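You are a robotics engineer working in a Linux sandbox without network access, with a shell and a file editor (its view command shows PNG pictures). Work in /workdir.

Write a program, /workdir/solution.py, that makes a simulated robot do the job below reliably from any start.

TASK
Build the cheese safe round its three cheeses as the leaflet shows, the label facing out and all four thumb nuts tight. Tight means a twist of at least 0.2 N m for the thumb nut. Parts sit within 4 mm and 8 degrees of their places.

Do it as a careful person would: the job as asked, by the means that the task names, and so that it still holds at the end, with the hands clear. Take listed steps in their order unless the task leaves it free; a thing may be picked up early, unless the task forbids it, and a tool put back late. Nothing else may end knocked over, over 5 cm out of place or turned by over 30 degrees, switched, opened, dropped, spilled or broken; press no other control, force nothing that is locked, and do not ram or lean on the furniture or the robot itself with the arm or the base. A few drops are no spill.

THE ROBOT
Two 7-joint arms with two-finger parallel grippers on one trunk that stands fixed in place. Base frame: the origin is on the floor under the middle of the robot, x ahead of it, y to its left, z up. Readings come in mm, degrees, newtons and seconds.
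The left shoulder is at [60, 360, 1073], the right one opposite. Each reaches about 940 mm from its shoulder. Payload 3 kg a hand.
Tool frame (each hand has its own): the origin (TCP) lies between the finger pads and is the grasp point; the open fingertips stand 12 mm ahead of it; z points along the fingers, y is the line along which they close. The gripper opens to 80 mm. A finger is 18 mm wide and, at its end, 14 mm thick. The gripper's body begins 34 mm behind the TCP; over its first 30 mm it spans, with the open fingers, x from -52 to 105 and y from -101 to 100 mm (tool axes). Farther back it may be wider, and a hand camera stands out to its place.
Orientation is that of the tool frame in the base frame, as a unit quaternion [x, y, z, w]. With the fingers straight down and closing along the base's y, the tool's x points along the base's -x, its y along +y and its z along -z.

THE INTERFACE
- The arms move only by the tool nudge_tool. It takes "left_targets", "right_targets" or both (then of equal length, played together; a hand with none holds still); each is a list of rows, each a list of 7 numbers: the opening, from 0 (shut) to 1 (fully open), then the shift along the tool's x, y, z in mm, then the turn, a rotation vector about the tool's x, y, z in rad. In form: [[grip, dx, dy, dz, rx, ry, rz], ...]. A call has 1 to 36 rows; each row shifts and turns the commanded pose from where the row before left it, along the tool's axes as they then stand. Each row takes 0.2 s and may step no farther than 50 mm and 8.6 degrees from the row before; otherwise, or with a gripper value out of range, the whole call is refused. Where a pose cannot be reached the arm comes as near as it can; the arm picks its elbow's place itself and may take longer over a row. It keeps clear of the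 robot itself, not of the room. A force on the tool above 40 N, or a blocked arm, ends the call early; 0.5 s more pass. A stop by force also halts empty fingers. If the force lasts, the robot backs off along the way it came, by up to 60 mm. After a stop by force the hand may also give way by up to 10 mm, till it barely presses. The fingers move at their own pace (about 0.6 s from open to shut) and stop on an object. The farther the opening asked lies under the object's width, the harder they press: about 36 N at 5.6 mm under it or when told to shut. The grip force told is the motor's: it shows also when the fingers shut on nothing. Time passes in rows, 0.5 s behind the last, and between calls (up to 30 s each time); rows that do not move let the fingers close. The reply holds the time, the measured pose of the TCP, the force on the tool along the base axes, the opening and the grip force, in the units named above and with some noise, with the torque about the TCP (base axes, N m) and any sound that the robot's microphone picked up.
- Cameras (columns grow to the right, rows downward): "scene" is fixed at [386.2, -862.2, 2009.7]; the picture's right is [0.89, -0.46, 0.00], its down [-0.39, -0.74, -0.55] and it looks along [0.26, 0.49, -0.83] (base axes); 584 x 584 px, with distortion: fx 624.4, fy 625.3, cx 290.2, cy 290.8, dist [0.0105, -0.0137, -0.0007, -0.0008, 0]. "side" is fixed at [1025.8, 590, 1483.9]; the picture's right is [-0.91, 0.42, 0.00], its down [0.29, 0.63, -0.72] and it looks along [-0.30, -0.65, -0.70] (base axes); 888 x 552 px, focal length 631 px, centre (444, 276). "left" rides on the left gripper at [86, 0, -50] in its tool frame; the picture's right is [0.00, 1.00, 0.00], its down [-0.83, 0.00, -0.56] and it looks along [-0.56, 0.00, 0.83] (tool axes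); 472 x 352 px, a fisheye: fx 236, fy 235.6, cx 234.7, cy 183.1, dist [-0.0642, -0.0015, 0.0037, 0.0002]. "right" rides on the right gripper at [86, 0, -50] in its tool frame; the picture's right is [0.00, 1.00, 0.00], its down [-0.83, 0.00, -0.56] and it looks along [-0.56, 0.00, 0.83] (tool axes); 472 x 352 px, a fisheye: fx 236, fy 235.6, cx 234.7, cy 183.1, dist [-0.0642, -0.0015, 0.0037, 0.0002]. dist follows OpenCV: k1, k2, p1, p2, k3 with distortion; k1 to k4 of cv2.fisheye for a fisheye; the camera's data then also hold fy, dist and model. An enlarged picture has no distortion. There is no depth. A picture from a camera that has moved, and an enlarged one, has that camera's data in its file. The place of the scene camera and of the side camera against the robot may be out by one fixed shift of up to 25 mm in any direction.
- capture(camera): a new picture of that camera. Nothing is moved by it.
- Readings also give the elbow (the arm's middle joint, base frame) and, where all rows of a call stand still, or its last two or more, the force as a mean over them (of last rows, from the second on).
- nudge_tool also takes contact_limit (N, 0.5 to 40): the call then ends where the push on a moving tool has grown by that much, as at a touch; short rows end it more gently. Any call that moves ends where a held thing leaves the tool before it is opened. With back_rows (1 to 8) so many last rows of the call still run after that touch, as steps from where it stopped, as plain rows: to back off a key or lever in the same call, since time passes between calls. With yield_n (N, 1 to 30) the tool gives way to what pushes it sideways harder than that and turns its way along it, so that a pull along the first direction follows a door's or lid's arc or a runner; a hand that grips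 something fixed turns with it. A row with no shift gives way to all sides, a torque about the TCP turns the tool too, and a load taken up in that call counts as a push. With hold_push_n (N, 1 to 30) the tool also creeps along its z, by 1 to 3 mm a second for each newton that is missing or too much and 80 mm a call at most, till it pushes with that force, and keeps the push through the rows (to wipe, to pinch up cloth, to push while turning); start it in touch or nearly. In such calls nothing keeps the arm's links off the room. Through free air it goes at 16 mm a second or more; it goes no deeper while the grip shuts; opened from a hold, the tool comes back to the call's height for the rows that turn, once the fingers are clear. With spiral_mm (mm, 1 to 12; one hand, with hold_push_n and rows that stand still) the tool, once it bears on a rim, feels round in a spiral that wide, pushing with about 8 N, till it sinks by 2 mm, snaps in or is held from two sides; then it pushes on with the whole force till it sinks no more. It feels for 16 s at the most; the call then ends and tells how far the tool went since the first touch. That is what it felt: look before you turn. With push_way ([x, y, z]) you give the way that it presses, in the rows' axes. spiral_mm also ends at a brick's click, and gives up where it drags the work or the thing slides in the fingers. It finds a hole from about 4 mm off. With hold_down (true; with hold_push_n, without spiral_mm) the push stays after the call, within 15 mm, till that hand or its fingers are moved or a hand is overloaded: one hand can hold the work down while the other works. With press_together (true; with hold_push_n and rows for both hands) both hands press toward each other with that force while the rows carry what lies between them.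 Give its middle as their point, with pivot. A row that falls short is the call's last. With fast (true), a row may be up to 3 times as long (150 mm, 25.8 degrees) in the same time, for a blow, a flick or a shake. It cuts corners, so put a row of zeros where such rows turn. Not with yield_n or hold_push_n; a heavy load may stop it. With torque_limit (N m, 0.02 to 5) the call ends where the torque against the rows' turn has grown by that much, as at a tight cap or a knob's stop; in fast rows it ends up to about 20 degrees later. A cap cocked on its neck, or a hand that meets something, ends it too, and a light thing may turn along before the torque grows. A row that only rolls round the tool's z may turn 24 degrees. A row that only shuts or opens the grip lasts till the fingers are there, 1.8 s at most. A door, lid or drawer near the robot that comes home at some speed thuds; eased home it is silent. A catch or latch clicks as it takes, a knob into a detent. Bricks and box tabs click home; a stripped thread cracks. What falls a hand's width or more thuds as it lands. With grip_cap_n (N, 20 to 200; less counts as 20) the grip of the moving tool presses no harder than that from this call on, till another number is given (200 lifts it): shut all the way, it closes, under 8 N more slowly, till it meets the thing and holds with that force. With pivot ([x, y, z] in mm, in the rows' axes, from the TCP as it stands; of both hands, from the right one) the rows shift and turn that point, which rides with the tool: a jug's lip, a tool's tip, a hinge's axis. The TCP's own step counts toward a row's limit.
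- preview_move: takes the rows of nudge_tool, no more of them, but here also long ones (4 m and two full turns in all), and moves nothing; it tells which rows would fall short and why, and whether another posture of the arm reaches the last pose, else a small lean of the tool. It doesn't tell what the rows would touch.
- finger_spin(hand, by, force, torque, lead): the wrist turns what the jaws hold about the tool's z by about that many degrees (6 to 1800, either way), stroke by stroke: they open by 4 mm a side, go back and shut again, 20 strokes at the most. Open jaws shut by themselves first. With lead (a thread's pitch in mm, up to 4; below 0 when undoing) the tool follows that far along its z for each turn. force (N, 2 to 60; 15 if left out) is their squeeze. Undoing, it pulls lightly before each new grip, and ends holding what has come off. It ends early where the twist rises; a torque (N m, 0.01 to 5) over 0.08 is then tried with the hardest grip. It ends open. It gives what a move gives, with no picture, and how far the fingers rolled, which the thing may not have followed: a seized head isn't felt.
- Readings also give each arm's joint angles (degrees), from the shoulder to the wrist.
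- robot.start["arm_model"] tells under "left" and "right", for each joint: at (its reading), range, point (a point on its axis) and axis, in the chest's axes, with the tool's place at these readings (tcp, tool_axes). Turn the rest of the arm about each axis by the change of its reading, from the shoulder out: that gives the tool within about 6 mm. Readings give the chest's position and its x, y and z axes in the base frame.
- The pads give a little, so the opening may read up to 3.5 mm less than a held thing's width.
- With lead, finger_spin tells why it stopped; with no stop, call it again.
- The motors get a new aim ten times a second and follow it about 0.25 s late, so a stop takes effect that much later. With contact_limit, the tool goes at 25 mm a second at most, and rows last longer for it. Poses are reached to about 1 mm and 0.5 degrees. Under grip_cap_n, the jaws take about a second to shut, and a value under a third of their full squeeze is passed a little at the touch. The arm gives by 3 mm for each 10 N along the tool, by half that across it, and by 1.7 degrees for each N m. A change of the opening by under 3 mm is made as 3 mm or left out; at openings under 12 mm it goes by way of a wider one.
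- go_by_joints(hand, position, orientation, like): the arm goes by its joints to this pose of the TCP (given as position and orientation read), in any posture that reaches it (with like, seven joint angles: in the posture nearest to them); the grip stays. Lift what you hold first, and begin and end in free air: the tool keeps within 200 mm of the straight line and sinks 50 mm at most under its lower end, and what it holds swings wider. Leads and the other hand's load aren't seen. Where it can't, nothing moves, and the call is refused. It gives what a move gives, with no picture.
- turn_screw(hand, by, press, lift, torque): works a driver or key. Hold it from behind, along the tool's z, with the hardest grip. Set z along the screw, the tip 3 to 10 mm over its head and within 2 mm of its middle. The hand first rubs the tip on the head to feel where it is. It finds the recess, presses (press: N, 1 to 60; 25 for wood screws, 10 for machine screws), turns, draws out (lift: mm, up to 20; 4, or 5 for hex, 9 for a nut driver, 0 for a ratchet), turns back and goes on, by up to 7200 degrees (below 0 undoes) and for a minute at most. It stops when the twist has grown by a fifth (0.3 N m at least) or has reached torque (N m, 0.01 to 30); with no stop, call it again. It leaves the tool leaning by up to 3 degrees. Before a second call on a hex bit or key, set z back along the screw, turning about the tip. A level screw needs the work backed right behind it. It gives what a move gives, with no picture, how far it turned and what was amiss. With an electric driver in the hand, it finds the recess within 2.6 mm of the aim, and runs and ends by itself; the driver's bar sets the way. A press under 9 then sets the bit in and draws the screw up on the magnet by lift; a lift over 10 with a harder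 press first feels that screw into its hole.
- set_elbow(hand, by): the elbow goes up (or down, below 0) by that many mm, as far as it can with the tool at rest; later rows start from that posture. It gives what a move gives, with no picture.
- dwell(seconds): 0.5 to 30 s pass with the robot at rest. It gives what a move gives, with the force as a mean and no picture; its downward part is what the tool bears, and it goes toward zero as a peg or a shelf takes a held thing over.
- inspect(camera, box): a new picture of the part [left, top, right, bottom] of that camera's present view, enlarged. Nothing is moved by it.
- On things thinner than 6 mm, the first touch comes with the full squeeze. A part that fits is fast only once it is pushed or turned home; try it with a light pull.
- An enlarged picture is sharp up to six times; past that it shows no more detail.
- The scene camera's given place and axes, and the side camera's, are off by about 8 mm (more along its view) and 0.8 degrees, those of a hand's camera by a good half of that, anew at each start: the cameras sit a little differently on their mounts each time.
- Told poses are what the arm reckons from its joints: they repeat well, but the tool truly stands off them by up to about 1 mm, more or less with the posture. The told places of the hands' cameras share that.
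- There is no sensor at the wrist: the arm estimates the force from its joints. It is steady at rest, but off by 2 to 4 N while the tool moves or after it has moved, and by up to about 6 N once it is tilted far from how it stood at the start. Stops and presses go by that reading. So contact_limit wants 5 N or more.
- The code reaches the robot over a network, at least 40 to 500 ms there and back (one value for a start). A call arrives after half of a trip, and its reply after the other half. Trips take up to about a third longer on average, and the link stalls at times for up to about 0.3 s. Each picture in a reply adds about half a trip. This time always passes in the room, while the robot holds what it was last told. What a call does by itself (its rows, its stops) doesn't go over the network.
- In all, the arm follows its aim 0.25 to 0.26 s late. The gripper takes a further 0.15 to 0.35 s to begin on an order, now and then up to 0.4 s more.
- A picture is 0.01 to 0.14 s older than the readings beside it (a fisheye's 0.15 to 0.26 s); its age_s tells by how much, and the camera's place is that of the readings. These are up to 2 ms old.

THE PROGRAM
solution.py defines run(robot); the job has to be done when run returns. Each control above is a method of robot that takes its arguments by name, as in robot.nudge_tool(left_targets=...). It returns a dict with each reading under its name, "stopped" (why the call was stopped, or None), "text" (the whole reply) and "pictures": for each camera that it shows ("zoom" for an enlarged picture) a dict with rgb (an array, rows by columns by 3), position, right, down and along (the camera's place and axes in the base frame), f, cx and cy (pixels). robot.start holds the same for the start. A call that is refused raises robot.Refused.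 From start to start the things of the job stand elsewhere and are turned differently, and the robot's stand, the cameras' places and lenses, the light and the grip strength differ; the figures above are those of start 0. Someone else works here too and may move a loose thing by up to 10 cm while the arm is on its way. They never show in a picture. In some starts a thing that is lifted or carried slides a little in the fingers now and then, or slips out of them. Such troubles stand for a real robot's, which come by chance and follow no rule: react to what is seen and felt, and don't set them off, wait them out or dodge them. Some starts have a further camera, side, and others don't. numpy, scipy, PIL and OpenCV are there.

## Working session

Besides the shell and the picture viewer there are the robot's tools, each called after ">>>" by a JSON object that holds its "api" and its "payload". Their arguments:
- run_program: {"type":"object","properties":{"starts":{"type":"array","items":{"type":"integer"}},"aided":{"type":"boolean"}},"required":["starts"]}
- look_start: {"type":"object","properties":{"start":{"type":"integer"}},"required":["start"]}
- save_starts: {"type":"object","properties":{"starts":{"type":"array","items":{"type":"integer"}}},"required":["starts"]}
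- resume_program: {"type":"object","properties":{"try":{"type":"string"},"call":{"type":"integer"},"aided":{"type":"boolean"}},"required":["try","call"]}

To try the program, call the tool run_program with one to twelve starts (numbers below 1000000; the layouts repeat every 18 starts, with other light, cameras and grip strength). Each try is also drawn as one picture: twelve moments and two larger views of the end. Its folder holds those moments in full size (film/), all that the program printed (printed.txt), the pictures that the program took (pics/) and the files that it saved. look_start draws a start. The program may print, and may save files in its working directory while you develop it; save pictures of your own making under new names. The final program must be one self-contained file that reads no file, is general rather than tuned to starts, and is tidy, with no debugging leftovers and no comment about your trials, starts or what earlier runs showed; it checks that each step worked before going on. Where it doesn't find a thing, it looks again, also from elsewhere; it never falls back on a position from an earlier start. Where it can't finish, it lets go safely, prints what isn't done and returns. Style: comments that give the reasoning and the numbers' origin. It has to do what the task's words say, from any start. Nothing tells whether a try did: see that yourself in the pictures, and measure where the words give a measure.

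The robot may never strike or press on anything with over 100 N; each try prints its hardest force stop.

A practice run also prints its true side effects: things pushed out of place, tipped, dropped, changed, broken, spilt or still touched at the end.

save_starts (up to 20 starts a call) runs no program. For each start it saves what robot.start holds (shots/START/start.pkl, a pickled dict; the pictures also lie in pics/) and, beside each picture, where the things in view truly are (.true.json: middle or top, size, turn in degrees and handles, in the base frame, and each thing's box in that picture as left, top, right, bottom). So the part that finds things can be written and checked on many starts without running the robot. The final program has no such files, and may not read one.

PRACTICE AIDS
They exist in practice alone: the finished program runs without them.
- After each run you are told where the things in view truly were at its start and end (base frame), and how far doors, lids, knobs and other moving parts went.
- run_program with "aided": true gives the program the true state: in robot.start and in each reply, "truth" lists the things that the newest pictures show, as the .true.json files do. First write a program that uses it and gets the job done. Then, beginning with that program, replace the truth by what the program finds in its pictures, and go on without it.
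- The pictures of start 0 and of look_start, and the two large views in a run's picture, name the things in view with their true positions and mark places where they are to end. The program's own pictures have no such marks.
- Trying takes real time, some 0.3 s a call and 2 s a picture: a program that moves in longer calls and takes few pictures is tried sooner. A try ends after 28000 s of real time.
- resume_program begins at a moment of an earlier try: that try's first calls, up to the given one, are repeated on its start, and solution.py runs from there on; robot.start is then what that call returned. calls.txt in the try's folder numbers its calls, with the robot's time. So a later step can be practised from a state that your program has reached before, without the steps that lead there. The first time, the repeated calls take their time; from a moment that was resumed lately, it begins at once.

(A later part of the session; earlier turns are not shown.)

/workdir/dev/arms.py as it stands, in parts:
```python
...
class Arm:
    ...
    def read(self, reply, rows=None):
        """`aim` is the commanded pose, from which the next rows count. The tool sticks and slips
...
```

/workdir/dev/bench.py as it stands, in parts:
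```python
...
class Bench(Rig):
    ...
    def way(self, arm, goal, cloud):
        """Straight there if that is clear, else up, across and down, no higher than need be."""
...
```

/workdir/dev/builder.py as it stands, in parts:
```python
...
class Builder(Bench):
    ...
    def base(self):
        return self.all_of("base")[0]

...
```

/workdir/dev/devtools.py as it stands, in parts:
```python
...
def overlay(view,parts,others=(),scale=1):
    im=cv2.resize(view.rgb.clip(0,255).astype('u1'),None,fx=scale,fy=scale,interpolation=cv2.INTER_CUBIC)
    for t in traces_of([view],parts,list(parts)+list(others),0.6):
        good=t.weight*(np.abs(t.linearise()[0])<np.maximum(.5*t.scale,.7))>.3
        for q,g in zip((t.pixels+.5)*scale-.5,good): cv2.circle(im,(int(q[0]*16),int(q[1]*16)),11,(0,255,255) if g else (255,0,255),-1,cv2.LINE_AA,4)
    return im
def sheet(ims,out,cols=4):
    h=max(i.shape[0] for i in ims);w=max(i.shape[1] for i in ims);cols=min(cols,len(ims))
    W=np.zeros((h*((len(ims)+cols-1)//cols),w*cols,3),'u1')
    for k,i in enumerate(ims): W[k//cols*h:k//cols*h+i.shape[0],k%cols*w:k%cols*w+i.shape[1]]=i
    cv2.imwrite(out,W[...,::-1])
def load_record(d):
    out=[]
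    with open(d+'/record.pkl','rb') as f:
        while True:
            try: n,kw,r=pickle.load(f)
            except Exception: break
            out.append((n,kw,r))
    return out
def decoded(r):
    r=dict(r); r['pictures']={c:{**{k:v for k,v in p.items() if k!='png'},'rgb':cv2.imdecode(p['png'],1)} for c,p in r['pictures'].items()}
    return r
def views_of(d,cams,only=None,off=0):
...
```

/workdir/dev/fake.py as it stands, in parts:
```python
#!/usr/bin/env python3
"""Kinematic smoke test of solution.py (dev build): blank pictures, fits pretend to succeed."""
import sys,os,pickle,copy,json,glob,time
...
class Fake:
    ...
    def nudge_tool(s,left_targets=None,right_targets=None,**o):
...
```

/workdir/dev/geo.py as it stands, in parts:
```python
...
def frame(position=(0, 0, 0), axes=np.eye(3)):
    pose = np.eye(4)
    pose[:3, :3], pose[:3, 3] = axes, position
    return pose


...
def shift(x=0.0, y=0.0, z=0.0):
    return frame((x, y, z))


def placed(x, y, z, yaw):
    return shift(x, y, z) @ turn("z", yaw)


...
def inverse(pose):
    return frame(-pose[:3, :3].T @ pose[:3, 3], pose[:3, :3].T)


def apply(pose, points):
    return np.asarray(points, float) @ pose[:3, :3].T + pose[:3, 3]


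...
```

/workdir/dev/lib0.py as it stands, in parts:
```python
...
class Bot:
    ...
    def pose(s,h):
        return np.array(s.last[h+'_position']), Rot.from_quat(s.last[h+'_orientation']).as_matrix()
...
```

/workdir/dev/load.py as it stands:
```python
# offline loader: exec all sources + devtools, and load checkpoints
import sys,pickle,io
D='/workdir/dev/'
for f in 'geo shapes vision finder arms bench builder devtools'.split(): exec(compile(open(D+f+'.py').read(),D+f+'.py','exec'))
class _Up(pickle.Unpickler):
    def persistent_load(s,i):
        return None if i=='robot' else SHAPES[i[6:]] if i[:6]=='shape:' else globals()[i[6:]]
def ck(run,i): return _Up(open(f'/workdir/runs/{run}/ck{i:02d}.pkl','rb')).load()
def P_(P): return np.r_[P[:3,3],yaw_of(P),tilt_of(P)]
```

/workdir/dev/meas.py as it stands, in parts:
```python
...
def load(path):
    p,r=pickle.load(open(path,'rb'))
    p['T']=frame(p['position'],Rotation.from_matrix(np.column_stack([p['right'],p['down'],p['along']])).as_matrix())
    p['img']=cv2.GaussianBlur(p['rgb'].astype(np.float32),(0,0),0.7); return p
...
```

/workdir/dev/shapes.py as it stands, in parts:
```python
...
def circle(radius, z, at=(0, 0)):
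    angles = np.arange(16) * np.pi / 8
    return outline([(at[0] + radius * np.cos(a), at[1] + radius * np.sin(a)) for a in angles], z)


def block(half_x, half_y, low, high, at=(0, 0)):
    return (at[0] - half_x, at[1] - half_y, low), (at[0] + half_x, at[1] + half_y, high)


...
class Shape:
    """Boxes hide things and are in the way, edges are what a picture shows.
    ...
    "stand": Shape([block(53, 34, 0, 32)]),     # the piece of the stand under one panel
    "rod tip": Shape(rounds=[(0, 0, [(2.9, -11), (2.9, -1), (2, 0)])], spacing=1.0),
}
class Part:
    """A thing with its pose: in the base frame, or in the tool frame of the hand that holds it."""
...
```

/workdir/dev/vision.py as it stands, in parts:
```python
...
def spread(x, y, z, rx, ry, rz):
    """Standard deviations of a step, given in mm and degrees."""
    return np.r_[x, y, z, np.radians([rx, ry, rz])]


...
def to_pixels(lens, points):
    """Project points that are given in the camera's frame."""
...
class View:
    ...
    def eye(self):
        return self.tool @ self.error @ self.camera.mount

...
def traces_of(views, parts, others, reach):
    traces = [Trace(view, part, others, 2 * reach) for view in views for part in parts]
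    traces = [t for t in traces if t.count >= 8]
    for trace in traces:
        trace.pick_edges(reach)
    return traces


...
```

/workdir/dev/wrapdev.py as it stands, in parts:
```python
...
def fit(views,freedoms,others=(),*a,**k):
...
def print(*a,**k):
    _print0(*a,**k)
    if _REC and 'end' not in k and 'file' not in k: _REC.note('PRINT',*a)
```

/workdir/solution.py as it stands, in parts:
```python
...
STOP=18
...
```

View /tmp/a.png

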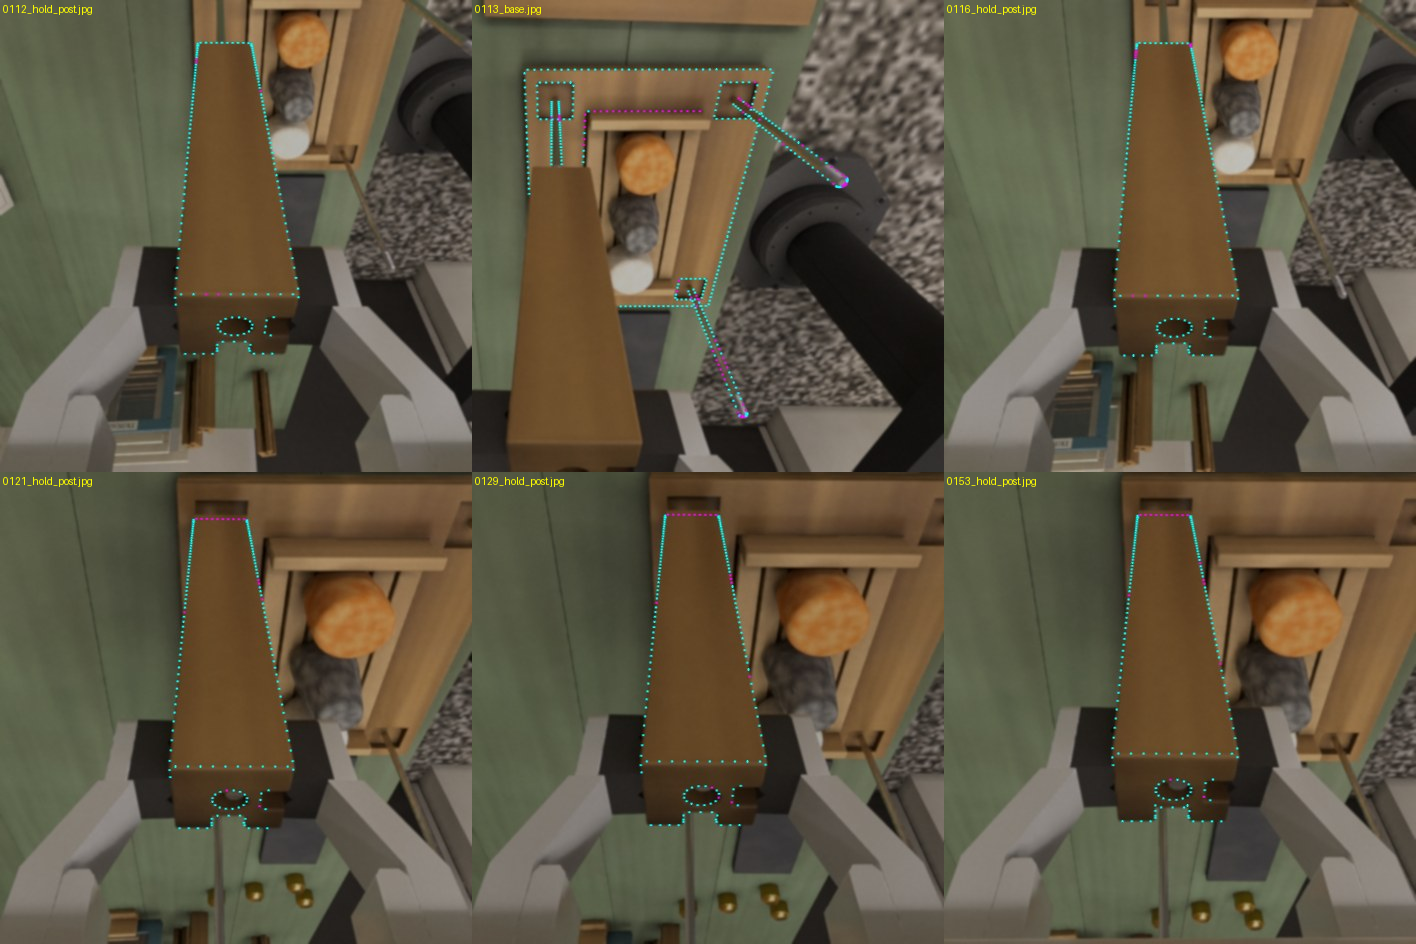

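```bash
cd /workdir && python3 - <<'EOF'
exec(open('/workdir/dev/load.py').read())
R=load_record('/workdir/runs/012_start2')
print([k for k in R[115][2] if k not in R[114][2]], R[115][2]['text'][-420:])
EOF
cat > /workdir/dev/lg <<'EOF'
#!/bin/bash
# lg RUN from to [width]
awk "/===== $2 /{p=1} /===== $3 /{p=0} p" /workdir/runs/$1/log.txt | grep '^\[' | sed 's/{.contact_limit.: \([0-9]*\).0}/CL\1/; s/stopped nudge_tool.*as was asked.*/STOP/; s/ M\[[^]]*\]//g; s/  */ /g' | cut -c1-${4:-150}
EOF
chmod +x dev/lg; dev/lg 012_start1 12 14 | sed -n 14,75p
```

```text
['right hand out of reach, approached as far as the arm can'] force: 30.3
right_joint angles: [33.6, 61.2, 14.2, 28.7, -12.5, 90.9, -45.0]
right_elbow: [312.1, -168.1, 1155.1]
right hand out of reach, approached as far as the arm can: row 4 (row 4: the arm is stretched; short by 11.0 mm and 0.0 degrees)
right joints allow a turn about the tool's z of: [170.0, -160.0]
chest position: [0.1, 0.1, 1073.0]
chest axes: [[1.0, -0.0001, -0.0002], [0.0001, 1.0, 0.0], [0.0002, 0.0, 1.0]]
[262 366] play r1 [558.9 -71.7 908.2 270.09 -0.65 0.81] w5.8 g26.3 F[1.3 1.8 1.1] 
[263 367] play l1 [559.5 56.5 903.2 89.79 -45.08 -0.09] w19.4 g0.0 F[ 0.6 -0.4 -1.2] 
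[264 368] play l2 [560.1 88.5 934.7 89.85 -44.97 -0.15] w19.4 g0.1 F[-0.1 0.8 -2.6] 
[265 372] play r16 [ 787.9 -482.2 1038.3 269.35 -0.24 0.08] w5.8 g25.8 F[-0.4 1.2 -0.3] l14 [ 480.2 420.3 1059.4 180. 0.11 0.11] w19.4 g0.1 F[ 0.6 0. 
[266 372] hold long panel sup 0.80 d(tool) [ 0.18 -0.18 -0.83 -0.16 -0.44 0.1 ] at [ -45.74 0.07 116.91 0.52 -0.25 -179.92]
[267 372] fit base sup 0.76 d [ 0.32 -0.03 0.03 -0.02 -0.01 -0.04] at [ 673.51 -434.46 740.3 -91.26 0.02]
[269 372] fit post sup 0.75 d [ 1.92 1.33 -0.11 0.03 -0.03 -1.87] at [ 740.68 -530.01 754.17 87.12 0.04]
[269 372] fit post sup 0.95 d [-1.03 -0.06 -0.04 0. -0.01 0.51] at [ 746.06 -340.97 754.23 179.03 0.01]
[270 375] play r5 [ 742. -480.6 1015. 268.38 0.33 -0.16] w5.8 g25.9 F[-0.1 0.9 -0.2] 
[271 375] hold long panel sup 0.93 d(tool) [ 0.29 0.03 1.36 -0.04 1.76 0.06] at [ -41.84 0.14 119.61 -2.24 -0.31 -179.85]
[272 377] play r2 [ 742. -480.5 1007.5 268.38 -1.38 0.39] w5.8 g26.2 F[-1.5 0.5 -1.1] 
[273 378] play r4 [ 742.2 -481.8 996. 268.39 -1.71 0.54] w5.8 g25.4 F[-1.2 -2.1 4.6] CL7
[274 378] hold long panel sup 0.87 d(tool) [ 0.03 0.15 0.01 0.07 -0.14 -0.27] at [-42.11 0.34 119.52 2.02 0.2 179.89]
[275 380] STOP
[275 380] play r24 [ 742.7 -485.7 982.3 268.31 -1.88 0.86] w5.8 g26.3 F[ 0.2 -3.5 2.8] CL7
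[275 380] PRINT Starting the step again: the long panel sticks on its way down.
[276 381] play l2 [ 480. 420.5 1059.5 180. -0. 0.11] w19.4 g0.1 F[ 0.8 0.6 -1.3] r2 [ 742.6 -485.6 982.5 268.31 -1.8 0.78] w5.8 g26.0 F[-0.1 -3.8 3.1]
[277 384] play r12 [ 742.9 -483.2 1035.5 268.23 -1.87 0.7 ] w5.8 g25.4 F[ 0.5 2.5 -2.3] CL12
[278 386] play r4 [ 787.8 -478.7 1037.5 268.22 -1.38 0.22] w5.8 g25.8 F[-0.2 0.8 -0.7] 
[279 386] hold long panel sup 0.85 d(tool) [ 0.11 -0.27 -1.08 0.02 -7.51 0.29] at [ -57. -0.42 112.04 9.52 -0.3 -179.33]
[280 386] fit base sup 0.83 d [-3.57 2.35 -0.09 -0.03 -0.04 1.62] at [ 675.94 -430.94 740.21 -89.65 0.05]
[281 388] play r2 [ 790.8 -472.3 1036.6 270.5 6.08 -0.27] w5.8 g26.1 F[-1.3 1.6 -0.7] 
[282 388] hold long panel sup 0.87 d(tool) [ 0.04 -0.02 -0.06 0.08 -0.06 -0.05] at [ -57.08 -0.54 111.92 9.62 -0.18 -179.38]
[283 388] fit base sup 0.77 d [-0.31 0.12 0.12 0. -0. 0. ] at [ 676.06 -430.62 740.33 -89.64 0.01]
[285 388] fit post sup 0.84 d [-0.49 -0.29 -0.13 0.01 -0.02 4.43] at [ 746.18 -524.73 754.1 93.17 0.02]
[285 388] fit post sup 0.99 d [ 1.12 -6.29 0.01 0. -0. -0.61] at [ 744.74 -328.85 754.3 -179.96 0. ]
[286 391] play r5 [ 744.9 -470.4 1014.7 270.4 6.24 0.06] w5.8 g25.6 F[-1.3 2.6 -0.7] 
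[287 391] hold long panel sup 0.89 d(tool) [ 0.16 -0.04 -0.28 -0.05 -0.04 -0.02] at [ -57. -0.46 111.61 9.68 -0.26 -179.4 ]
[288 393] play r2 [ 745.3 -470.5 1005.5 270.48 6.16 0.14] w5.8 g26.0 F[-0.3 1.8 0.3] 
[289 394] STOP
[289 394] play r4 [ 746.3 -473.1 999.3 270.79 5.6 0.53] w5.8 g25.8 F[-0.2 -0.1 -1.3] CL7
[290 395] play r2 [ 745.9 -472.5 1020.8 270.79 5.52 0.45] w5.8 g26.1 F[0.1 2.1 0.4] 
[291 395] hold long panel sup 0.85 d(tool) [ 0.13 -0.02 0.01 0.19 -0.91 0.07] at [ -58.63 -0.91 110.7 11.11 0.03 -179.26]
[292 397] play r2 [ 744.3 -471.2 1005.9 270.81 7.05 0.03] w5.8 g25.9 F[-1. 1.8 -0.7] 
[293 398] STOP
[293 398] play r4 [ 744.4 -472.2 1001.4 270.64 6.81 0.12] w5.8 g25.9 F[-1.4 -1.7 1.1] CL7
[294 399] play r2 [ 744.9 -470.6 1022.6 270.58 7.06 -0.12] w5.8 g26.0 F[-1. 1.1 -2.8] 
[295 399] hold long panel sup 0.87 d(tool) [ 0.2 0.05 -0.21 0.03 -0.76 0.13] at [ -59.89 -1.06 109.7 12.28 0.09 -179.05]
[296 401] play r2 [ 745. -469.2 1005.3 270.59 8.35 -0.29] w5.8 g26.2 F[-1.6 2.1 -1. ] 
[297 402] STOP
[297 402] play r4 [ 745. -470.5 1002.4 270.5 7.95 -0.2 ] w5.8 g26.4 F[-1.1 -1.5 -0.1] CL7
[298 403] play r2 [ 744.7 -468.9 1023.9 271.07 8.03 -0.16] w5.8 g26.0 F[-0.6 2.1 -1.4] 
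[299 403] hold long panel sup 0.94 d(tool) [ 0.17 -0.01 -0.36 0.06 -0.77 0.02] at [ -61.19 -1.2 108.52 13.49 0.18 -178.95]
[300 405] play r2 [ 745.5 -475.3 1008.8 270.81 8.19 0.02] w6.5 g25.8 F[-2.3 -6.1 7.1] 
[301 406] play r4 [ 744.8 -474.8 994.3 270.82 8.11 -0.06] w6.5 g26.1 F[-1.1 -3.5 3. ] CL7
[302 406] hold long panel sup 0.85 d(tool) [ 0.02 0.15 0.01 0.1 -9.64 -0.2 ] at [ -78.48 -0.98 96.75 28.51 0.24 -177.39]
[303 408] play r2 [ 745.4 -470.9 1012.7 271.08 8.51 -0.32] w6.5 g25.9 F[-2.3 1.8 0.3] 
[304 408] hold long panel sup 0.93 d(tool) [ 0.09 0.07 0.11 0.16 -10.24 -0.23] at [ -79.42 -1.13 96.02 29.44 0.32 -177.26]
[305 409] play r3 [ 744.1 -469.8 1004.4 270.79 19.04 -0.3 ] w6.5 g26.1 F[-0.4 1.2 -1.1] 
[306 411] play r4 [ 744.1 -470. 990.1 270.82 18.88 -0.46] w6.5 g26.2 F[-1.3 2.1 0.8] CL7
[307 411] hold long panel sup 0.93 d(tool) [-0. -0.09 -0.01 0.09 0.04 0.17] at [ -79.35 -1.6 96.07 29.35 0.5 -177.13]
[308 417] play r24 [ 746.2 -470.3 879.1 270.8 18.8 -0.38] w6.5 g26.3 F[-1.5 0.6 6.8] CL7
[309 418] play r1 [ 746.1 -470.3 879. 270.8 18.8 -0.38] w19.4 g0.0 F[-0.6 0.8 0.9] 
[310 420] play r3 [ 746. -455.5 918.5 270.8 18.8 -0.38] w19.4 g0.0 F[-2.4 2.3 -1.7] 
[311 422] play r10 [ 746. -426.6 945.6 333.4 0.05 -0.22] w19.4 g0.1 F[-1.1 -0.9 -1.5] 
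[312 422] fit long panel sup 0.66 d [ 1.09 0.69 0.23 -0.07 0.07 0.39] at [ 744.49 -425.72 760.57 90.68 0.1 ]
[312 422] ===== 13 short panel
[313 427] play l10 [752.4 245.9 900.4 160.32 -35.22 0.04] w19.4 g0.0 F[ 0.4 -0.3 -1.1] r21 [ 480.3 -419.8 1059.5 180.11 0. 0.11] w19.4 g0.0 F[-1.4 1.7
[314 427] fit short panel sup 0.83 d [ 3.28 -0.58 0.42 -0.01 0.03 -0.07] at [823.86 220.59 748.34 160.35 0.03]
[315 429] play l1 [758.6 243.6 888.1 160.32 -35.22 0.04] w19.4 g0.1 F[ 0.6 0.3 -2.2] 
[316 431] play l7 [773.5 238.5 863.6 160.32 -35.11 0.06] w19.4 g0.1 F[-0.1 -1.4 -1.4] CL7
[317 432] play l1 [773.5 238.6 863.5 160.32 -35.11 0.06] w6.5 g26.2 F[ 0. -1.3 -1.3] 
```

```bash
cd /workdir && for r in 0:14 3:14 5:13; do s=${r%:*}; i=${r#*:}; echo "--- S$s"; dev/lg 012_start$s $i $((i+1)) | awk '/hold/{p=1} p' | head -17; done; python3 -c "
import json,glob
print(json.load(open(glob.glob('/workdir/shots/0/pics/*.true.json')[0]))['things'][:2])"
```

```text
--- S0
[466 599] hold short panel sup 0.78 d(tool) [ 0.15 0.32 0.41 -0.93 -0.02 -0.02] at [-20.22 2.25 118.84 -0.93 -0.1 -0.02]
[467 599] fit base sup 0.77 d [-0.64 -0.66 -0.33 0.01 0.01 0.06] at [ 673.57 -448.74 739.58 -87.43 0.01]
[469 599] fit post sup 0.96 d [-0.43 0.01 0. -0.03 0.01 -0.89] at [ 739.83 -350.33 753.62 -177.99 0.03]
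[469 599] fit post sup 0.76 d [ 0.97 0.89 -0.13 0.05 -0.01 1.31] at [ 600.8 -357.79 753.46 -86.34 0.05]
[470 603] play r5 [ 650.2 -355.7 1016.1 182.86 0.14 0.91] w5.9 g36.5 F[-0.8 -0.3 -1.5] 
[471 603] hold short panel sup 0.92 d(tool) [ 0.82 0.37 1.5 0.1 2.75 -0.11] at [-13.66 2.45 121.19 -0.83 2.65 -0.11]
[472 604] play r2 [ 651.1 -356.3 1017.9 182.77 -2.5 0.86] w5.9 g36.2 F[ 0. -0.6 -1.4] 
[473 604] hold short panel sup 0.83 d(tool) [ 0.38 -0.33 1.23 -0.13 2.09 -0.06] at [ -8.85 2.4 122.82 -0.97 4.74 -0.16]
[474 606] play r2 [ 652. -354.9 1019.2 183.02 -4.79 0.93] w5.9 g35.9 F[ 0.2 -1.1 -1.1] 
[475 606] hold short panel sup 0.76 d(tool) [ 0.15 0.26 -2.25 0.19 -2.79 0.1 ] at [-14.67 2.23 120. -0.77 1.95 -0.08]
[476 607] play r2 [ 651. -357.1 1012.2 183.11 -3.2 0.43] w5.9 g35.8 F[-6.1 -0.2 10. ] 
[477 609] play r4 [ 650.8 -355.9 996.4 183.23 -3.08 0.55] w5.8 g36.1 F[-3.2 -0.8 6.7] CL7
[478 609] hold short panel sup 0.66 d(tool) [-0.01 -0.42 -0. -0.04 -9.98 0. ] at [-35.24 1.89 115.64 -0.81 -8.02 -0.14]
[479 610] play r2 [ 651.3 -355. 1014.3 183.11 -1.93 0.63] w5.8 g35.7 F[ 0.2 -1. -1.4] 
[480 610] hold short panel sup 0.91 d(tool) [ -0.49 -0.24 0.66 0.32 -15.35 0.03] at [-46.4 1.31 112.51 -0.43 -13.39 -0.15]
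[481 612] play r3 [ 651.2 -356.1 1013.1 183.07 12.3 0.36] w5.8 g35.8 F[-5.4 -0.4 12.8] 
[482 613] play r4 [ 651.5 -356.1 996.6 183.07 12.53 0.35] w5.8 g36.0 F[-4.2 -0.4 6.9] CL7
--- S3
[300 492] hold short panel sup 0.85 d(tool) [ 0.98 0.12 0.21 -0.28 2.37 0.17] at [-13.86 0.66 119.58 -0.28 2.31 0.17]
[301 492] fit base sup 0.80 d [-0.29 -1.28 0.14 -0.05 -0.04 0.17] at [ 669.79 -456.37 741.27 -91.85 0.06]
[302 494] play r2 [ 653.8 -316.2 1039.6 178.18 -2.41 0.42] w5.5 g43.8 F[ 0.1 0.5 -0.8] 
[303 494] hold short panel sup 0.86 d(tool) [ 0.27 0.04 -0.16 0.01 0.06 -0.09] at [-13.47 0.7 119.43 -0.27 2.37 0.08]
[304 494] fit base sup 0.80 d [-0.18 -0.2 -0.13 -0.1 -0.06 -0.11] at [ 669.59 -456.19 741.14 -91.96 0.12]
[306 494] fit post sup 0.98 d [-0.31 0.11 -0.03 0.01 -0. -0.85] at [ 742.45 -363.23 754.85 177.63 0.01]
[306 494] fit post sup 0.78 d [-0.2 1.96 -0.1 -0. -0.01 0.75] at [ 603.28 -358.34 755.06 -91.77 0.01]
[307 498] play r4 [ 654.6 -360.1 1017.2 178.29 -2.41 0.42] w5.5 g44.1 F[-1.9 1.5 0.5] 
[308 498] hold short panel sup 0.86 d(tool) [ 0.11 -0.03 -1.25 -0.07 -2.79 0.06] at [-19.16 0.81 117.38 -0.35 -0.42 0.13]
[309 500] play r2 [ 655.1 -359.9 1016.1 178.28 0.57 0.47] w5.5 g43.6 F[-0.8 0.8 0.3] 
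[310 500] hold short panel sup 0.92 d(tool) [0.5 0.01 1.1 0.2 1.88 0.01] at [-14.79 0.41 119.04 -0.15 1.47 0.14]
[311 502] play r2 [ 654.7 -359.8 1007.8 178.28 -1.26 0.21] w5.5 g43.7 F[-1.1 1.1 -1.5] 
[312 504] STOP
[312 504] play r4 [ 654.4 -360.4 996.8 178.28 -1.26 0.21] w5.5 g43.3 F[-0.3 1.9 -0.5] CL7
[313 505] play r2 [ 654.2 -360.3 1019.6 178.28 -1.26 0.21] w5.5 g44.5 F[-0.4 1.9 -1.7] 
[314 505] hold short panel sup 0.89 d(tool) [ 0.19 0.05 -0.62 0.1 1.05 -0.07] at [-12.41 0.27 118.68 -0.05 2.52 0.08]
[315 507] play r2 [ 655.7 -360.2 1008.1 177.82 -2.29 0.07] w5.5 g44.1 F[-1.8 1. -0.7] 
--- S5
[302 441] hold short panel sup 0.74 d(tool) [ 0.24 0.29 -0.43 -0.31 -0.1 -0.08] at [-19.62 0.95 117.96 -0.31 0.03 -0.08]
[303 441] fit base sup 0.73 d [ 0.13 -1.27 -0.02 -0.06 -0.02 -0.05] at [ 674.98 -436.19 740.66 -94.99 0.06]
[305 441] fit post sup 0.88 d [ 0.2 -1.45 -0.11 -0.01 0.01 0.18] at [ 736.6 -535.66 754.4 85.29 0.02]
[305 441] fit post sup 0.63 d [ 1.26 2.77 -0.16 0.03 -0.06 -0.39] at [ 598.74 -523.98 754.6 -5. 0.07]
[306 444] play r5 [ 648.3 -527.9 1017.3 175.18 0.1 0.35] w5.7 g29.6 F[ 0.5 -0.6 -0.5] 
[307 444] hold short panel sup 0.89 d(tool) [ 1.11 -0.07 0.74 -0.04 2.19 0.1 ] at [-13.99 0.93 119.36 -0.35 2.21 0.02]
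[308 446] play r2 [ 649.1 -528.7 1017.5 175.19 -2.19 0.25] w5.7 g30.0 F[ 0.2 -0.1 -0.6] 
[309 446] hold short panel sup 0.76 d(tool) [ 0.18 -0.04 0.23 0.06 0.52 0.05] at [-12.73 0.77 119.72 -0.29 2.73 0.07]
[310 448] play r2 [ 649.9 -528. 1008.2 175.19 -2.41 0.13] w5.7 g30.2 F[-0.2 0.6 -0.8] 
[311 449] STOP
[311 449] play r4 [ 649. -529.3 999.9 175.19 -2.88 0.22] w5.7 g29.9 F[-1.1 1.1 1. ] CL7
[312 450] play r2 [ 649.8 -529.4 1021.8 175.19 -2.88 0.22] w5.7 g30.0 F[ 0.1 1. -0.7] 
[313 450] hold short panel sup 0.72 d(tool) [ 0.13 0.4 -2.88 -0.21 -2.45 -0.62] at [-17.69 1.77 116.18 -0.49 0.29 -0.56]
[314 452] play r2 [ 649.9 -528.8 1004.3 174.73 -0.37 0.56] w5.7 g29.7 F[0.2 0.4 0.1] 
[315 454] play r4 [ 649.9 -528.2 990.4 174.73 -0.37 0.56] w5.7 g30.2 F[0.4 0.6 2.3] CL7
[316 454] hold short panel sup 0.72 d(tool) [ 0.01 0.22 0. -0.05 0.06 -0.33] at [-17.55 2.19 116.2 -0.53 0.35 -0.89]
[317 459] STOP
[{'name': 'cheese safe base', 'centre': [801.0, -130.0, 823.0], 'size': [236.0, 186.0, 166.0], 'yaw': -88.0, 'tilt': 0, 'foot_top_z': [740.0, 906.0], 'box': [312, 149, 468, 336]}, {'name': 'grooved post', 'centre': [770.0, 196.0, 805.0], 'size': [26.0, 26.0, 130.0], 'yaw': -58.0, 'tilt': 0, 'foot_top_z': [740.0, 870.0], 'box': [480, 346, 513, 423]}]
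```

```bash
cd /workdir && python3 - <<'EOF'
exec(open('/workdir/dev/load.py').read())
ims=[]
for run,idx in (('012_start0',(466,471,473,475)),('012_start3',(300,308)),('012_start5',(302,307,309)),('012_start1',(266,271))):
    R=load_record('/workdir/runs/'+run)
    for i in idx:
        p=decoded(R[i][2])['pictures']['zoom']; im=p['rgb']; h,w=im.shape[:2]; print(im.shape,R[i][1],p['f'])
        c=im[:,max(0,w//2-70):w//2+70].copy(); c=cv2.resize(c,None,fx=900/h*1.0,fy=900/h,interpolation=cv2.INTER_CUBIC); c=c[:,c.shape[1]//2-70:c.shape[1]//2+70].copy()
        cv2.putText(c,f'{run[-1]}:{i}',(2,14),0,.5,(255,255,0),1); ims.append(c)
sheet(ims,'/tmp/a.png',12)
EOF
```

```text
(472, 472, 3) {'camera': 'right', 'box': [179, 85, 313, 352]} 324.5
(472, 472, 3) {'camera': 'right', 'box': [180, 84, 314, 352]} 322.7
(472, 472, 3) {'camera': 'right', 'box': [180, 76, 315, 352]} 312.1
(472, 472, 3) {'camera': 'right', 'box': [178, 70, 315, 352]} 304.9
(472, 472, 3) {'camera': 'right', 'box': [163, 76, 310, 352]} 314.8
(472, 472, 3) {'camera': 'right', 'box': [161, 68, 314, 352]} 303.0
(472, 472, 3) {'camera': 'right', 'box': [159, 84, 289, 352]} 324.5
(472, 472, 3) {'camera': 'right', 'box': [159, 84, 290, 352]} 324.5
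(472, 472, 3) {'camera': 'right', 'box': [158, 77, 291, 352]} 315.4
(472, 472, 3) {'camera': 'right', 'box': [169, 79, 303, 352]} 321.9
(472, 472, 3) {'camera': 'right', 'box': [168, 80, 303, 352]} 323.2
```

View /tmp/a.png

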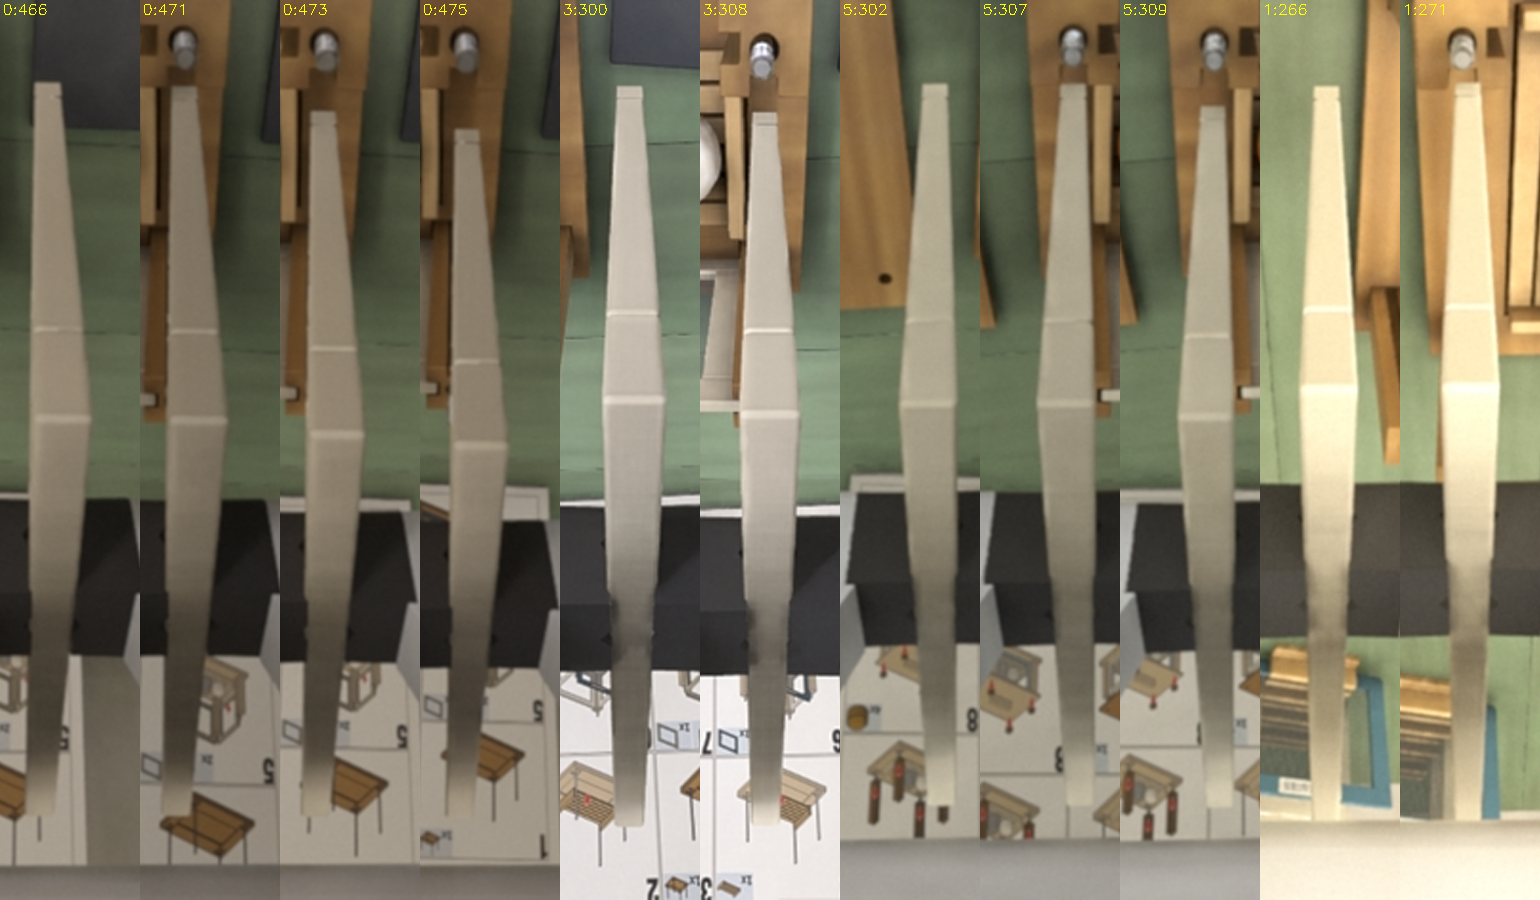

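```bash
cd /workdir
python3 - <<'EOF'
exec(open('/workdir/dev/load.py').read())
R=load_record('/workdir/runs/012_start11'); ims=[]
for i in (388,394,397,407,412,432,438,441,451,482,542,545):
    p=decoded(R[i][2])['pictures']['zoom']; im=p['rgb'].copy(); print(i,R[i][1]['box'],p['f'],p['position'])
    cv2.putText(im,f'{i}',(2,14),0,.5,(255,255,0),1); ims.append(im)
sheet(ims,'/tmp/a.png',4)
EOF
```

```text
388 [177, 157, 272, 254] 1085.6 [ 664.5 -100.9  848. ]
394 [148, 200, 301, 337] 560.2 [ 738.  -629.8  986.7]
397 [187, 189, 265, 267] 1322.1 [ 737.9 -628.5  992. ]
407 [179, 150, 275, 247] 1094.5 [ 668.7 -593.2 1014.6]
412 [177, 154, 277, 255] 1043.2 [ 661.  -579.5 1002.2]
432 [182, 156, 274, 251] 1117.4 [581.3  32.6 849.4]
438 [148, 198, 300, 335] 567.8 [ 739.4 -630.2  987.9]
441 [189, 186, 267, 264] 1333.0 [ 740.1 -626.7  994.2]
451 [191, 151, 285, 246] 1125.2 [ 673.3 -598.9 1017.6]Traceback (most recent call last):
  File "<stdin>", line 4, in <module>
KeyError: 'zoom'
```

View /tmp/a.png

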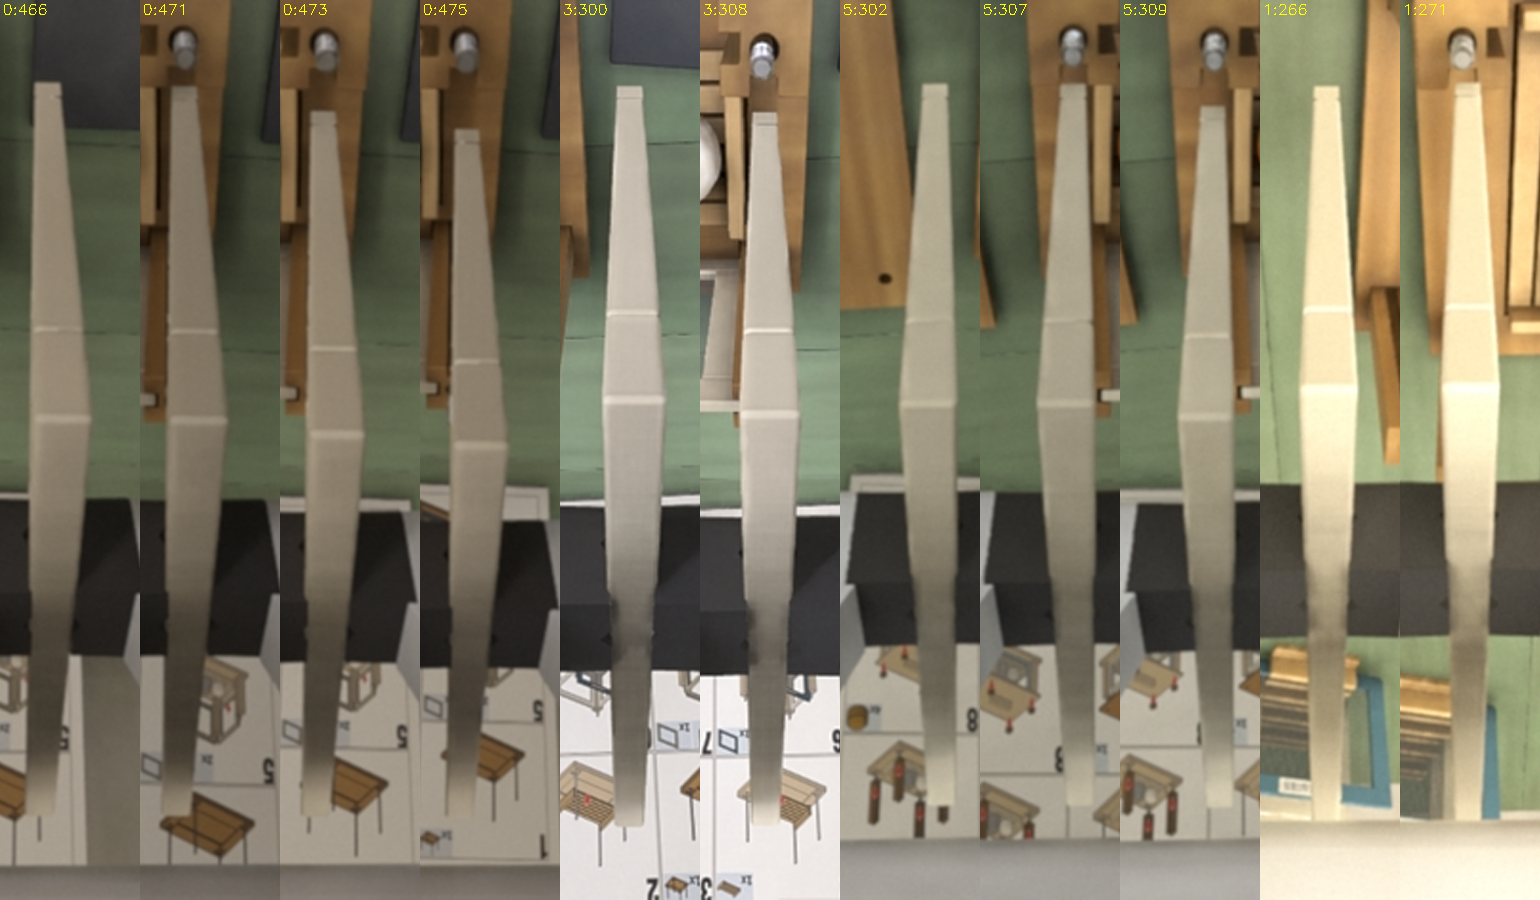

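```bash
cd /workdir && python3 - <<'EOF'
exec(open('/workdir/dev/load.py').read())
R=load_record('/workdir/runs/012_start11'); ims=[]
for i in (388,394,397,407,441,451):
    p=decoded(R[i][2])['pictures']['zoom']; im=p['rgb'].copy()
    cv2.putText(im,f'{i}',(2,14),0,.5,(255,255,0),1); ims.append(im)
sheet(ims,'/tmp/a.png',3)
EOF
```

```text
(no output)
```

View /tmp/a.png

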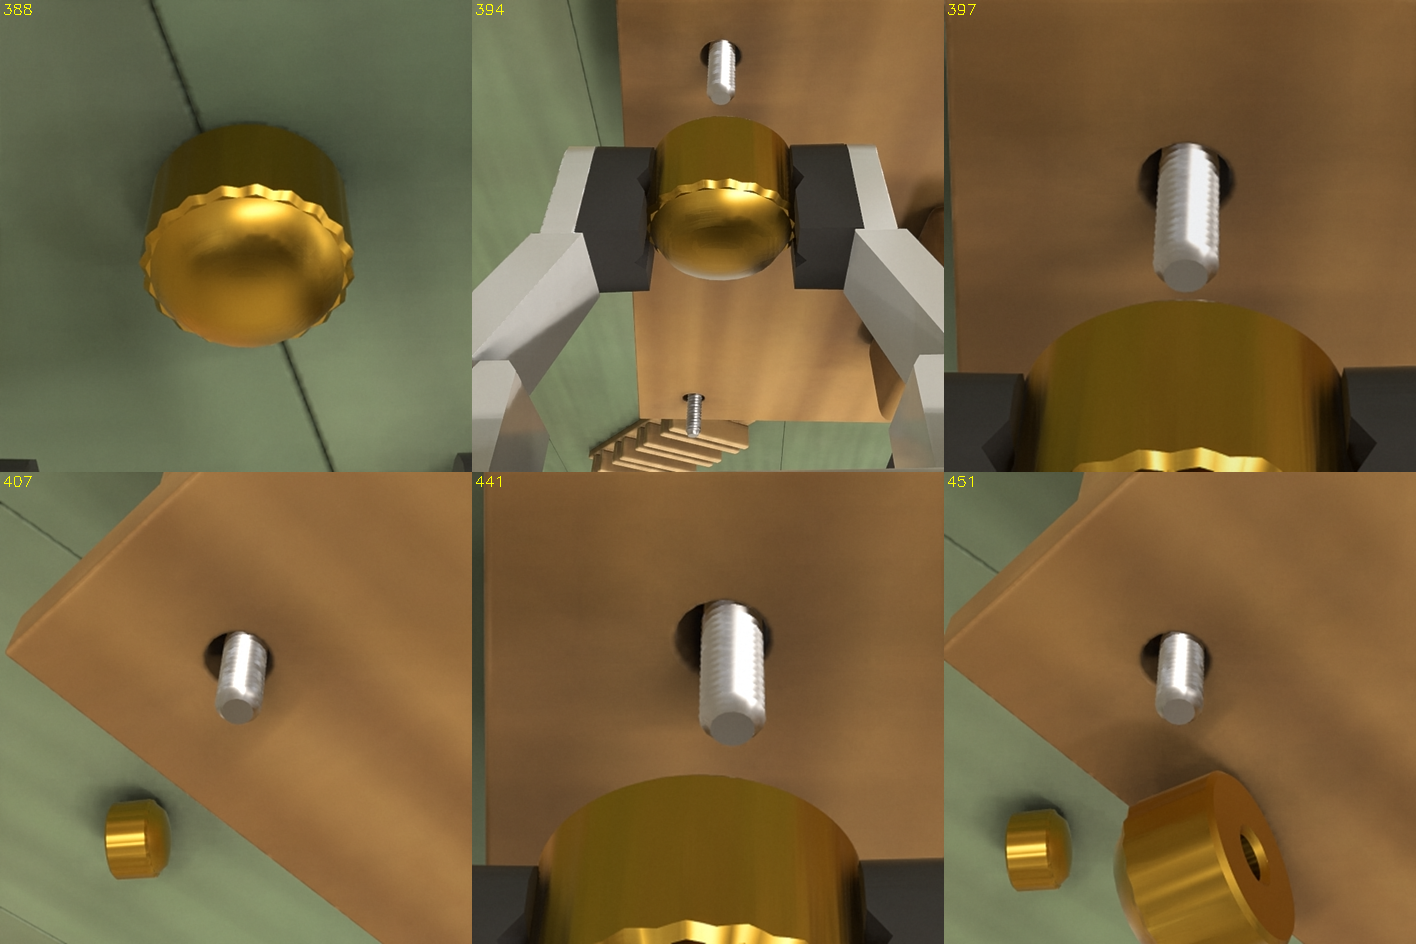

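```bash
cd /workdir && cat > /tmp/nf.py <<'EOF'
exec(open('/workdir/dev/load.py').read())
from scipy.optimize import least_squares
run='012_start11'; b=ck(run,17); cams={'right':b.right.camera}
R=load_record('/workdir/runs/'+run)
V=views_of('/workdir/runs/'+run,cams,only={388,394,432,438,397,441,407,451,412})
def tool(i): r=R[i][2]; return frame(r['right_position'],Rotation.from_quat(r['right_orientation']).as_matrix())
def hull(view,P,prof):
    a=np.arange(90)*np.pi/45
    pts=np.array([(r*np.cos(t),r*np.sin(t),z) for r,z in prof for t in a])
    q=to_pixels(view.lens,apply(P,pts)).astype(np.float32); return cv2.convexHull(q)
obs=[]
for st,hd,cl,xy in((388,394,391,(687.66,-17.02)),(432,438,435,(666.18,54.59))):
    n=Part('nut',placed(*xy,740,0)); t=traces_of([V[st]],[n],[],1.2)[0]; obs.append((V[st],t.found[t.weight>.5],None,xy))
    h=Part('nut',inverse(tool(cl))@n.pose,'right'); t=traces_of([V[hd]],[h],[],2)[0]; obs.append((V[hd],t.found[t.weight>.5],tool(cl),xy))
def prof(p):
    r0,c,r1,h2,rd=p[:5]
    return [(r0-c,0),(r0,c),(r0,h2-1),(r1,h2)]+[(rd*np.cos(t),h2+(18-h2)*np.sin(t)) for t in np.linspace(0,np.pi/2,9)]
def res(p):
    out=[]
    for k,(v,f,T,xy) in enumerate(obs):
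        j=5+3*(k//2); P=placed(xy[0]+p[j],xy[1]+p[j+1],740+p[j+2],0)
        S=inverse(v.eye())@P if T is None else inverse(v.camera.mount)@inverse(T)@P
        if T is not None: S=inverse(v.camera.mount)@shift(y=-apply(inverse(T),P[:3,3])[1])@inverse(T)@P
        H=hull(v,S,prof(p)); sc=v.lens['f']/np.linalg.norm(S[:3,3])
        out.append([cv2.pointPolygonTest(H,(float(a),float(b_)),True)/sc for a,b_ in f])
    return out
p0=np.r_[12.2,.8,12.4,13,11.3,np.zeros(6)]
o=least_squares(lambda p:np.r_[np.concatenate(res(p)),p[[7,10]]*.5,(p[:5]-p0[:5])*.1],p0,diff_step=None,x_scale=1,loss='soft_l1',f_scale=.1,jac=lambda p:np.array([(np.r_[np.concatenate(res(p+e*.03)),(p+e*.03)[[7,10]]*.5,((p+e*.03)[:5]-p0[:5])*.1]-np.r_[np.concatenate(res(p-e*.03)),(p-e*.03)[[7,10]]*.5,((p-e*.03)[:5]-p0[:5])*.1])/.06 for e in np.eye(11)]).T)
print(o.x)
for r in res(o.x): print(np.round(r,1))
EOF
python3 /tmp/nf.py
```

```text
[12.38 -0.08 11.56 13.34 11.   -0.2  -0.68  1.68 -0.72 -0.05  1.56]
[ 0.6  0.5  0.3  0.3 -0.2  0.2  0.2  0.2  0.1  0.1  0.1  0.1  0.2 -0.  -0.1  0.1  0.   0.2  0.2  0.5  0.4 -0.3  0.1 -0.1 -0.   0.1  0.2  0.2  0.3  0.2 -0.1
  0.  -0.  -0.  -0.  -0.   0.  -0.4 -0.4 -0.   0.   0.   0.   0.   0.1  0.1  0.1  0.1  0.1  0.  -0.1  0.7  0.3 -0.3  0.2 -0.3  0.2 -0.3]
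[-0.   0.1  0.1 -0.1 -0.2  0.1 -0.3 -0.2 -0.2 -0.2 -0.2 -0.1 -0.1 -0.   0.6  0.5  0.6  0.1  0.3  0.3  0.2  0.2  0.2  0.2  0.2 -2.   0.1  0.   0.  -0.  -0.1
 -0.1]
[-0.2 -0.4  0.3 -0.2  0.1 -0.   0.  -0.  -0.2 -0.2 -0.1 -0.1 -0.1 -0.2 -0.  -0.3 -0.4 -1.  -0.4  0.1 -0.3 -0.2 -0.1 -0.2 -0.1 -0.1  0.6  0.7 -0.1 -0.1 -0.
  0.  -0.1  0.1 -0.   0.   0.  -0.3  0.   0.   0.   0.1 -0.2  0.   0.   0.   0.  -0.  -0.  -0.1 -0.1 -0.1 -0.2 -0.   0.1 -0.  -0.1 -0.5]
[ 0.2  0.2  0.  -0.1 -0.1  0.3 -0.2 -0.1 -0.2 -0.1 -0.1 -0.1 -0.   0.1  0.8  0.6  0.5  0.6  0.3 -0.  -0.  -0.1 -0.1 -0.1 -0.2 -0.3 -0.3 -0.3 -0.3 -0.3 -0.3
 -0.4]
```

```bash
cd /workdir/dev && python3 - <<'EOF'
import re
s=open('shapes.py').read()
s=s.replace('''    "rod tip": Shape(rounds=[(0, 0, [(2.9, -11), (2.9, -1), (2, 0)])], spacing=1.0),''','''    # The box stands for the roof, in which the rod's outline ends.
    "rod tip": Shape([block(9, 9, -14, -10)], circle(2, 0), [(0, 0, [(3, -14), (3, -1), (2, 0)])], spacing=1.0),''')
open('shapes.py','w').write(s)
EOF
cat > /tmp/rt.py <<'EOF'
exec(open('/workdir/dev/load.py').read())
run='012_start11'; b=ck(run,17); cams={'right':b.right.camera}
V=views_of('/workdir/runs/'+run,cams,only={397,441,407,451,412,409,453,394})
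ims=[]
for idx in ([397],[407],[412],[409],[397,407],[397,409],[397,412,407,409],[441],[451],[441,451],[441,453]):
  for dx,dy in ((0,0),(2,-2),(-2,2)):
    tip=Part('rod tip',shift(dx,dy)@b.base.pose@shift(95,70,166))
    s=fit([V[i] for i in idx],{tip:spread(10,10,.3 if len(idx)==1 else 2,.1,.1,.01)},[],4)[tip]
    print(idx,'%.2f'%s,tip.place,end=' | ')
  print()
  if len(idx)==1: ims.append(overlay(V[idx[0]],[tip]))
print(apply(b.base.pose,(95,70,166)))
sheet(ims,'/tmp/a.png',3)
EOF
python3 /tmp/rt.py
```

```text
[397] 0.98 [ 739.06 -542.61  906.04] | [397] 0.79 [ 738.86 -546.32  906.01] | [397] 0.98 [ 739.06 -542.61  906.04] | 
[407] 0.98 [ 737.4  -545.64  906.03] | [407] 0.98 [ 737.4  -545.64  906.02] | [407] 0.98 [ 737.39 -545.64  906.03] | 
[412] 0.96 [ 739.04 -545.27  906.04] | [412] 0.96 [ 739.05 -545.27  906.03] | [412] 0.97 [ 739.04 -545.27  906.05] | 
[409] 0.91 [ 737.94 -546.13  906.05] | [409] 0.89 [ 737.93 -546.11  906.04] | [409] 0.84 [ 734.   -544.91  906.03] | 
[397, 407] 0.86 [ 738.86 -544.8   903.95] | [397, 407] 0.87 [ 738.81 -544.78  904.17] | [397, 407] 0.69 [ 738.73 -544.77  904.64] | 
[397, 409] 0.86 [ 738.84 -546.48  903.94] | [397, 409] 0.87 [ 738.86 -546.47  903.92] | [397, 409] 0.47 [ 733.07 -544.68  907.2 ] | 
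[397, 412, 407, 409] 0.92 [ 738.47 -545.6   905.72] | [397, 412, 407, 409] 0.93 [ 738.47 -545.61  905.7 ] | [397, 412, 407, 409] 0.91 [ 738.49 -545.61  905.62] | 
[441] 0.99 [ 737.55 -544.91  906.03] | [441] 0.69 [ 737.55 -546.09  906.03] | [441] 0.99 [ 737.55 -544.92  906.04] | 
[451] 0.95 [ 737.83 -545.26  906.03] | [451] 0.95 [ 737.84 -545.26  906.03] | [451] 0.95 [ 737.83 -545.27  906.04] | 
[441, 451] 0.97 [ 737.55 -545.44  906.54] | [441, 451] 0.96 [ 737.55 -545.44  906.55] | [441, 451] 0.80 [ 737.3  -545.85  902.57] | 
[441, 453] 0.96 [ 737.4  -545.43  906.48] | [441, 453] 0.95 [ 737.4  -545.44  906.49] | [441, 453] 0.64 [ 737.55 -545.86  902.73] | 
[ 738.87 -543.47  906.03]
```

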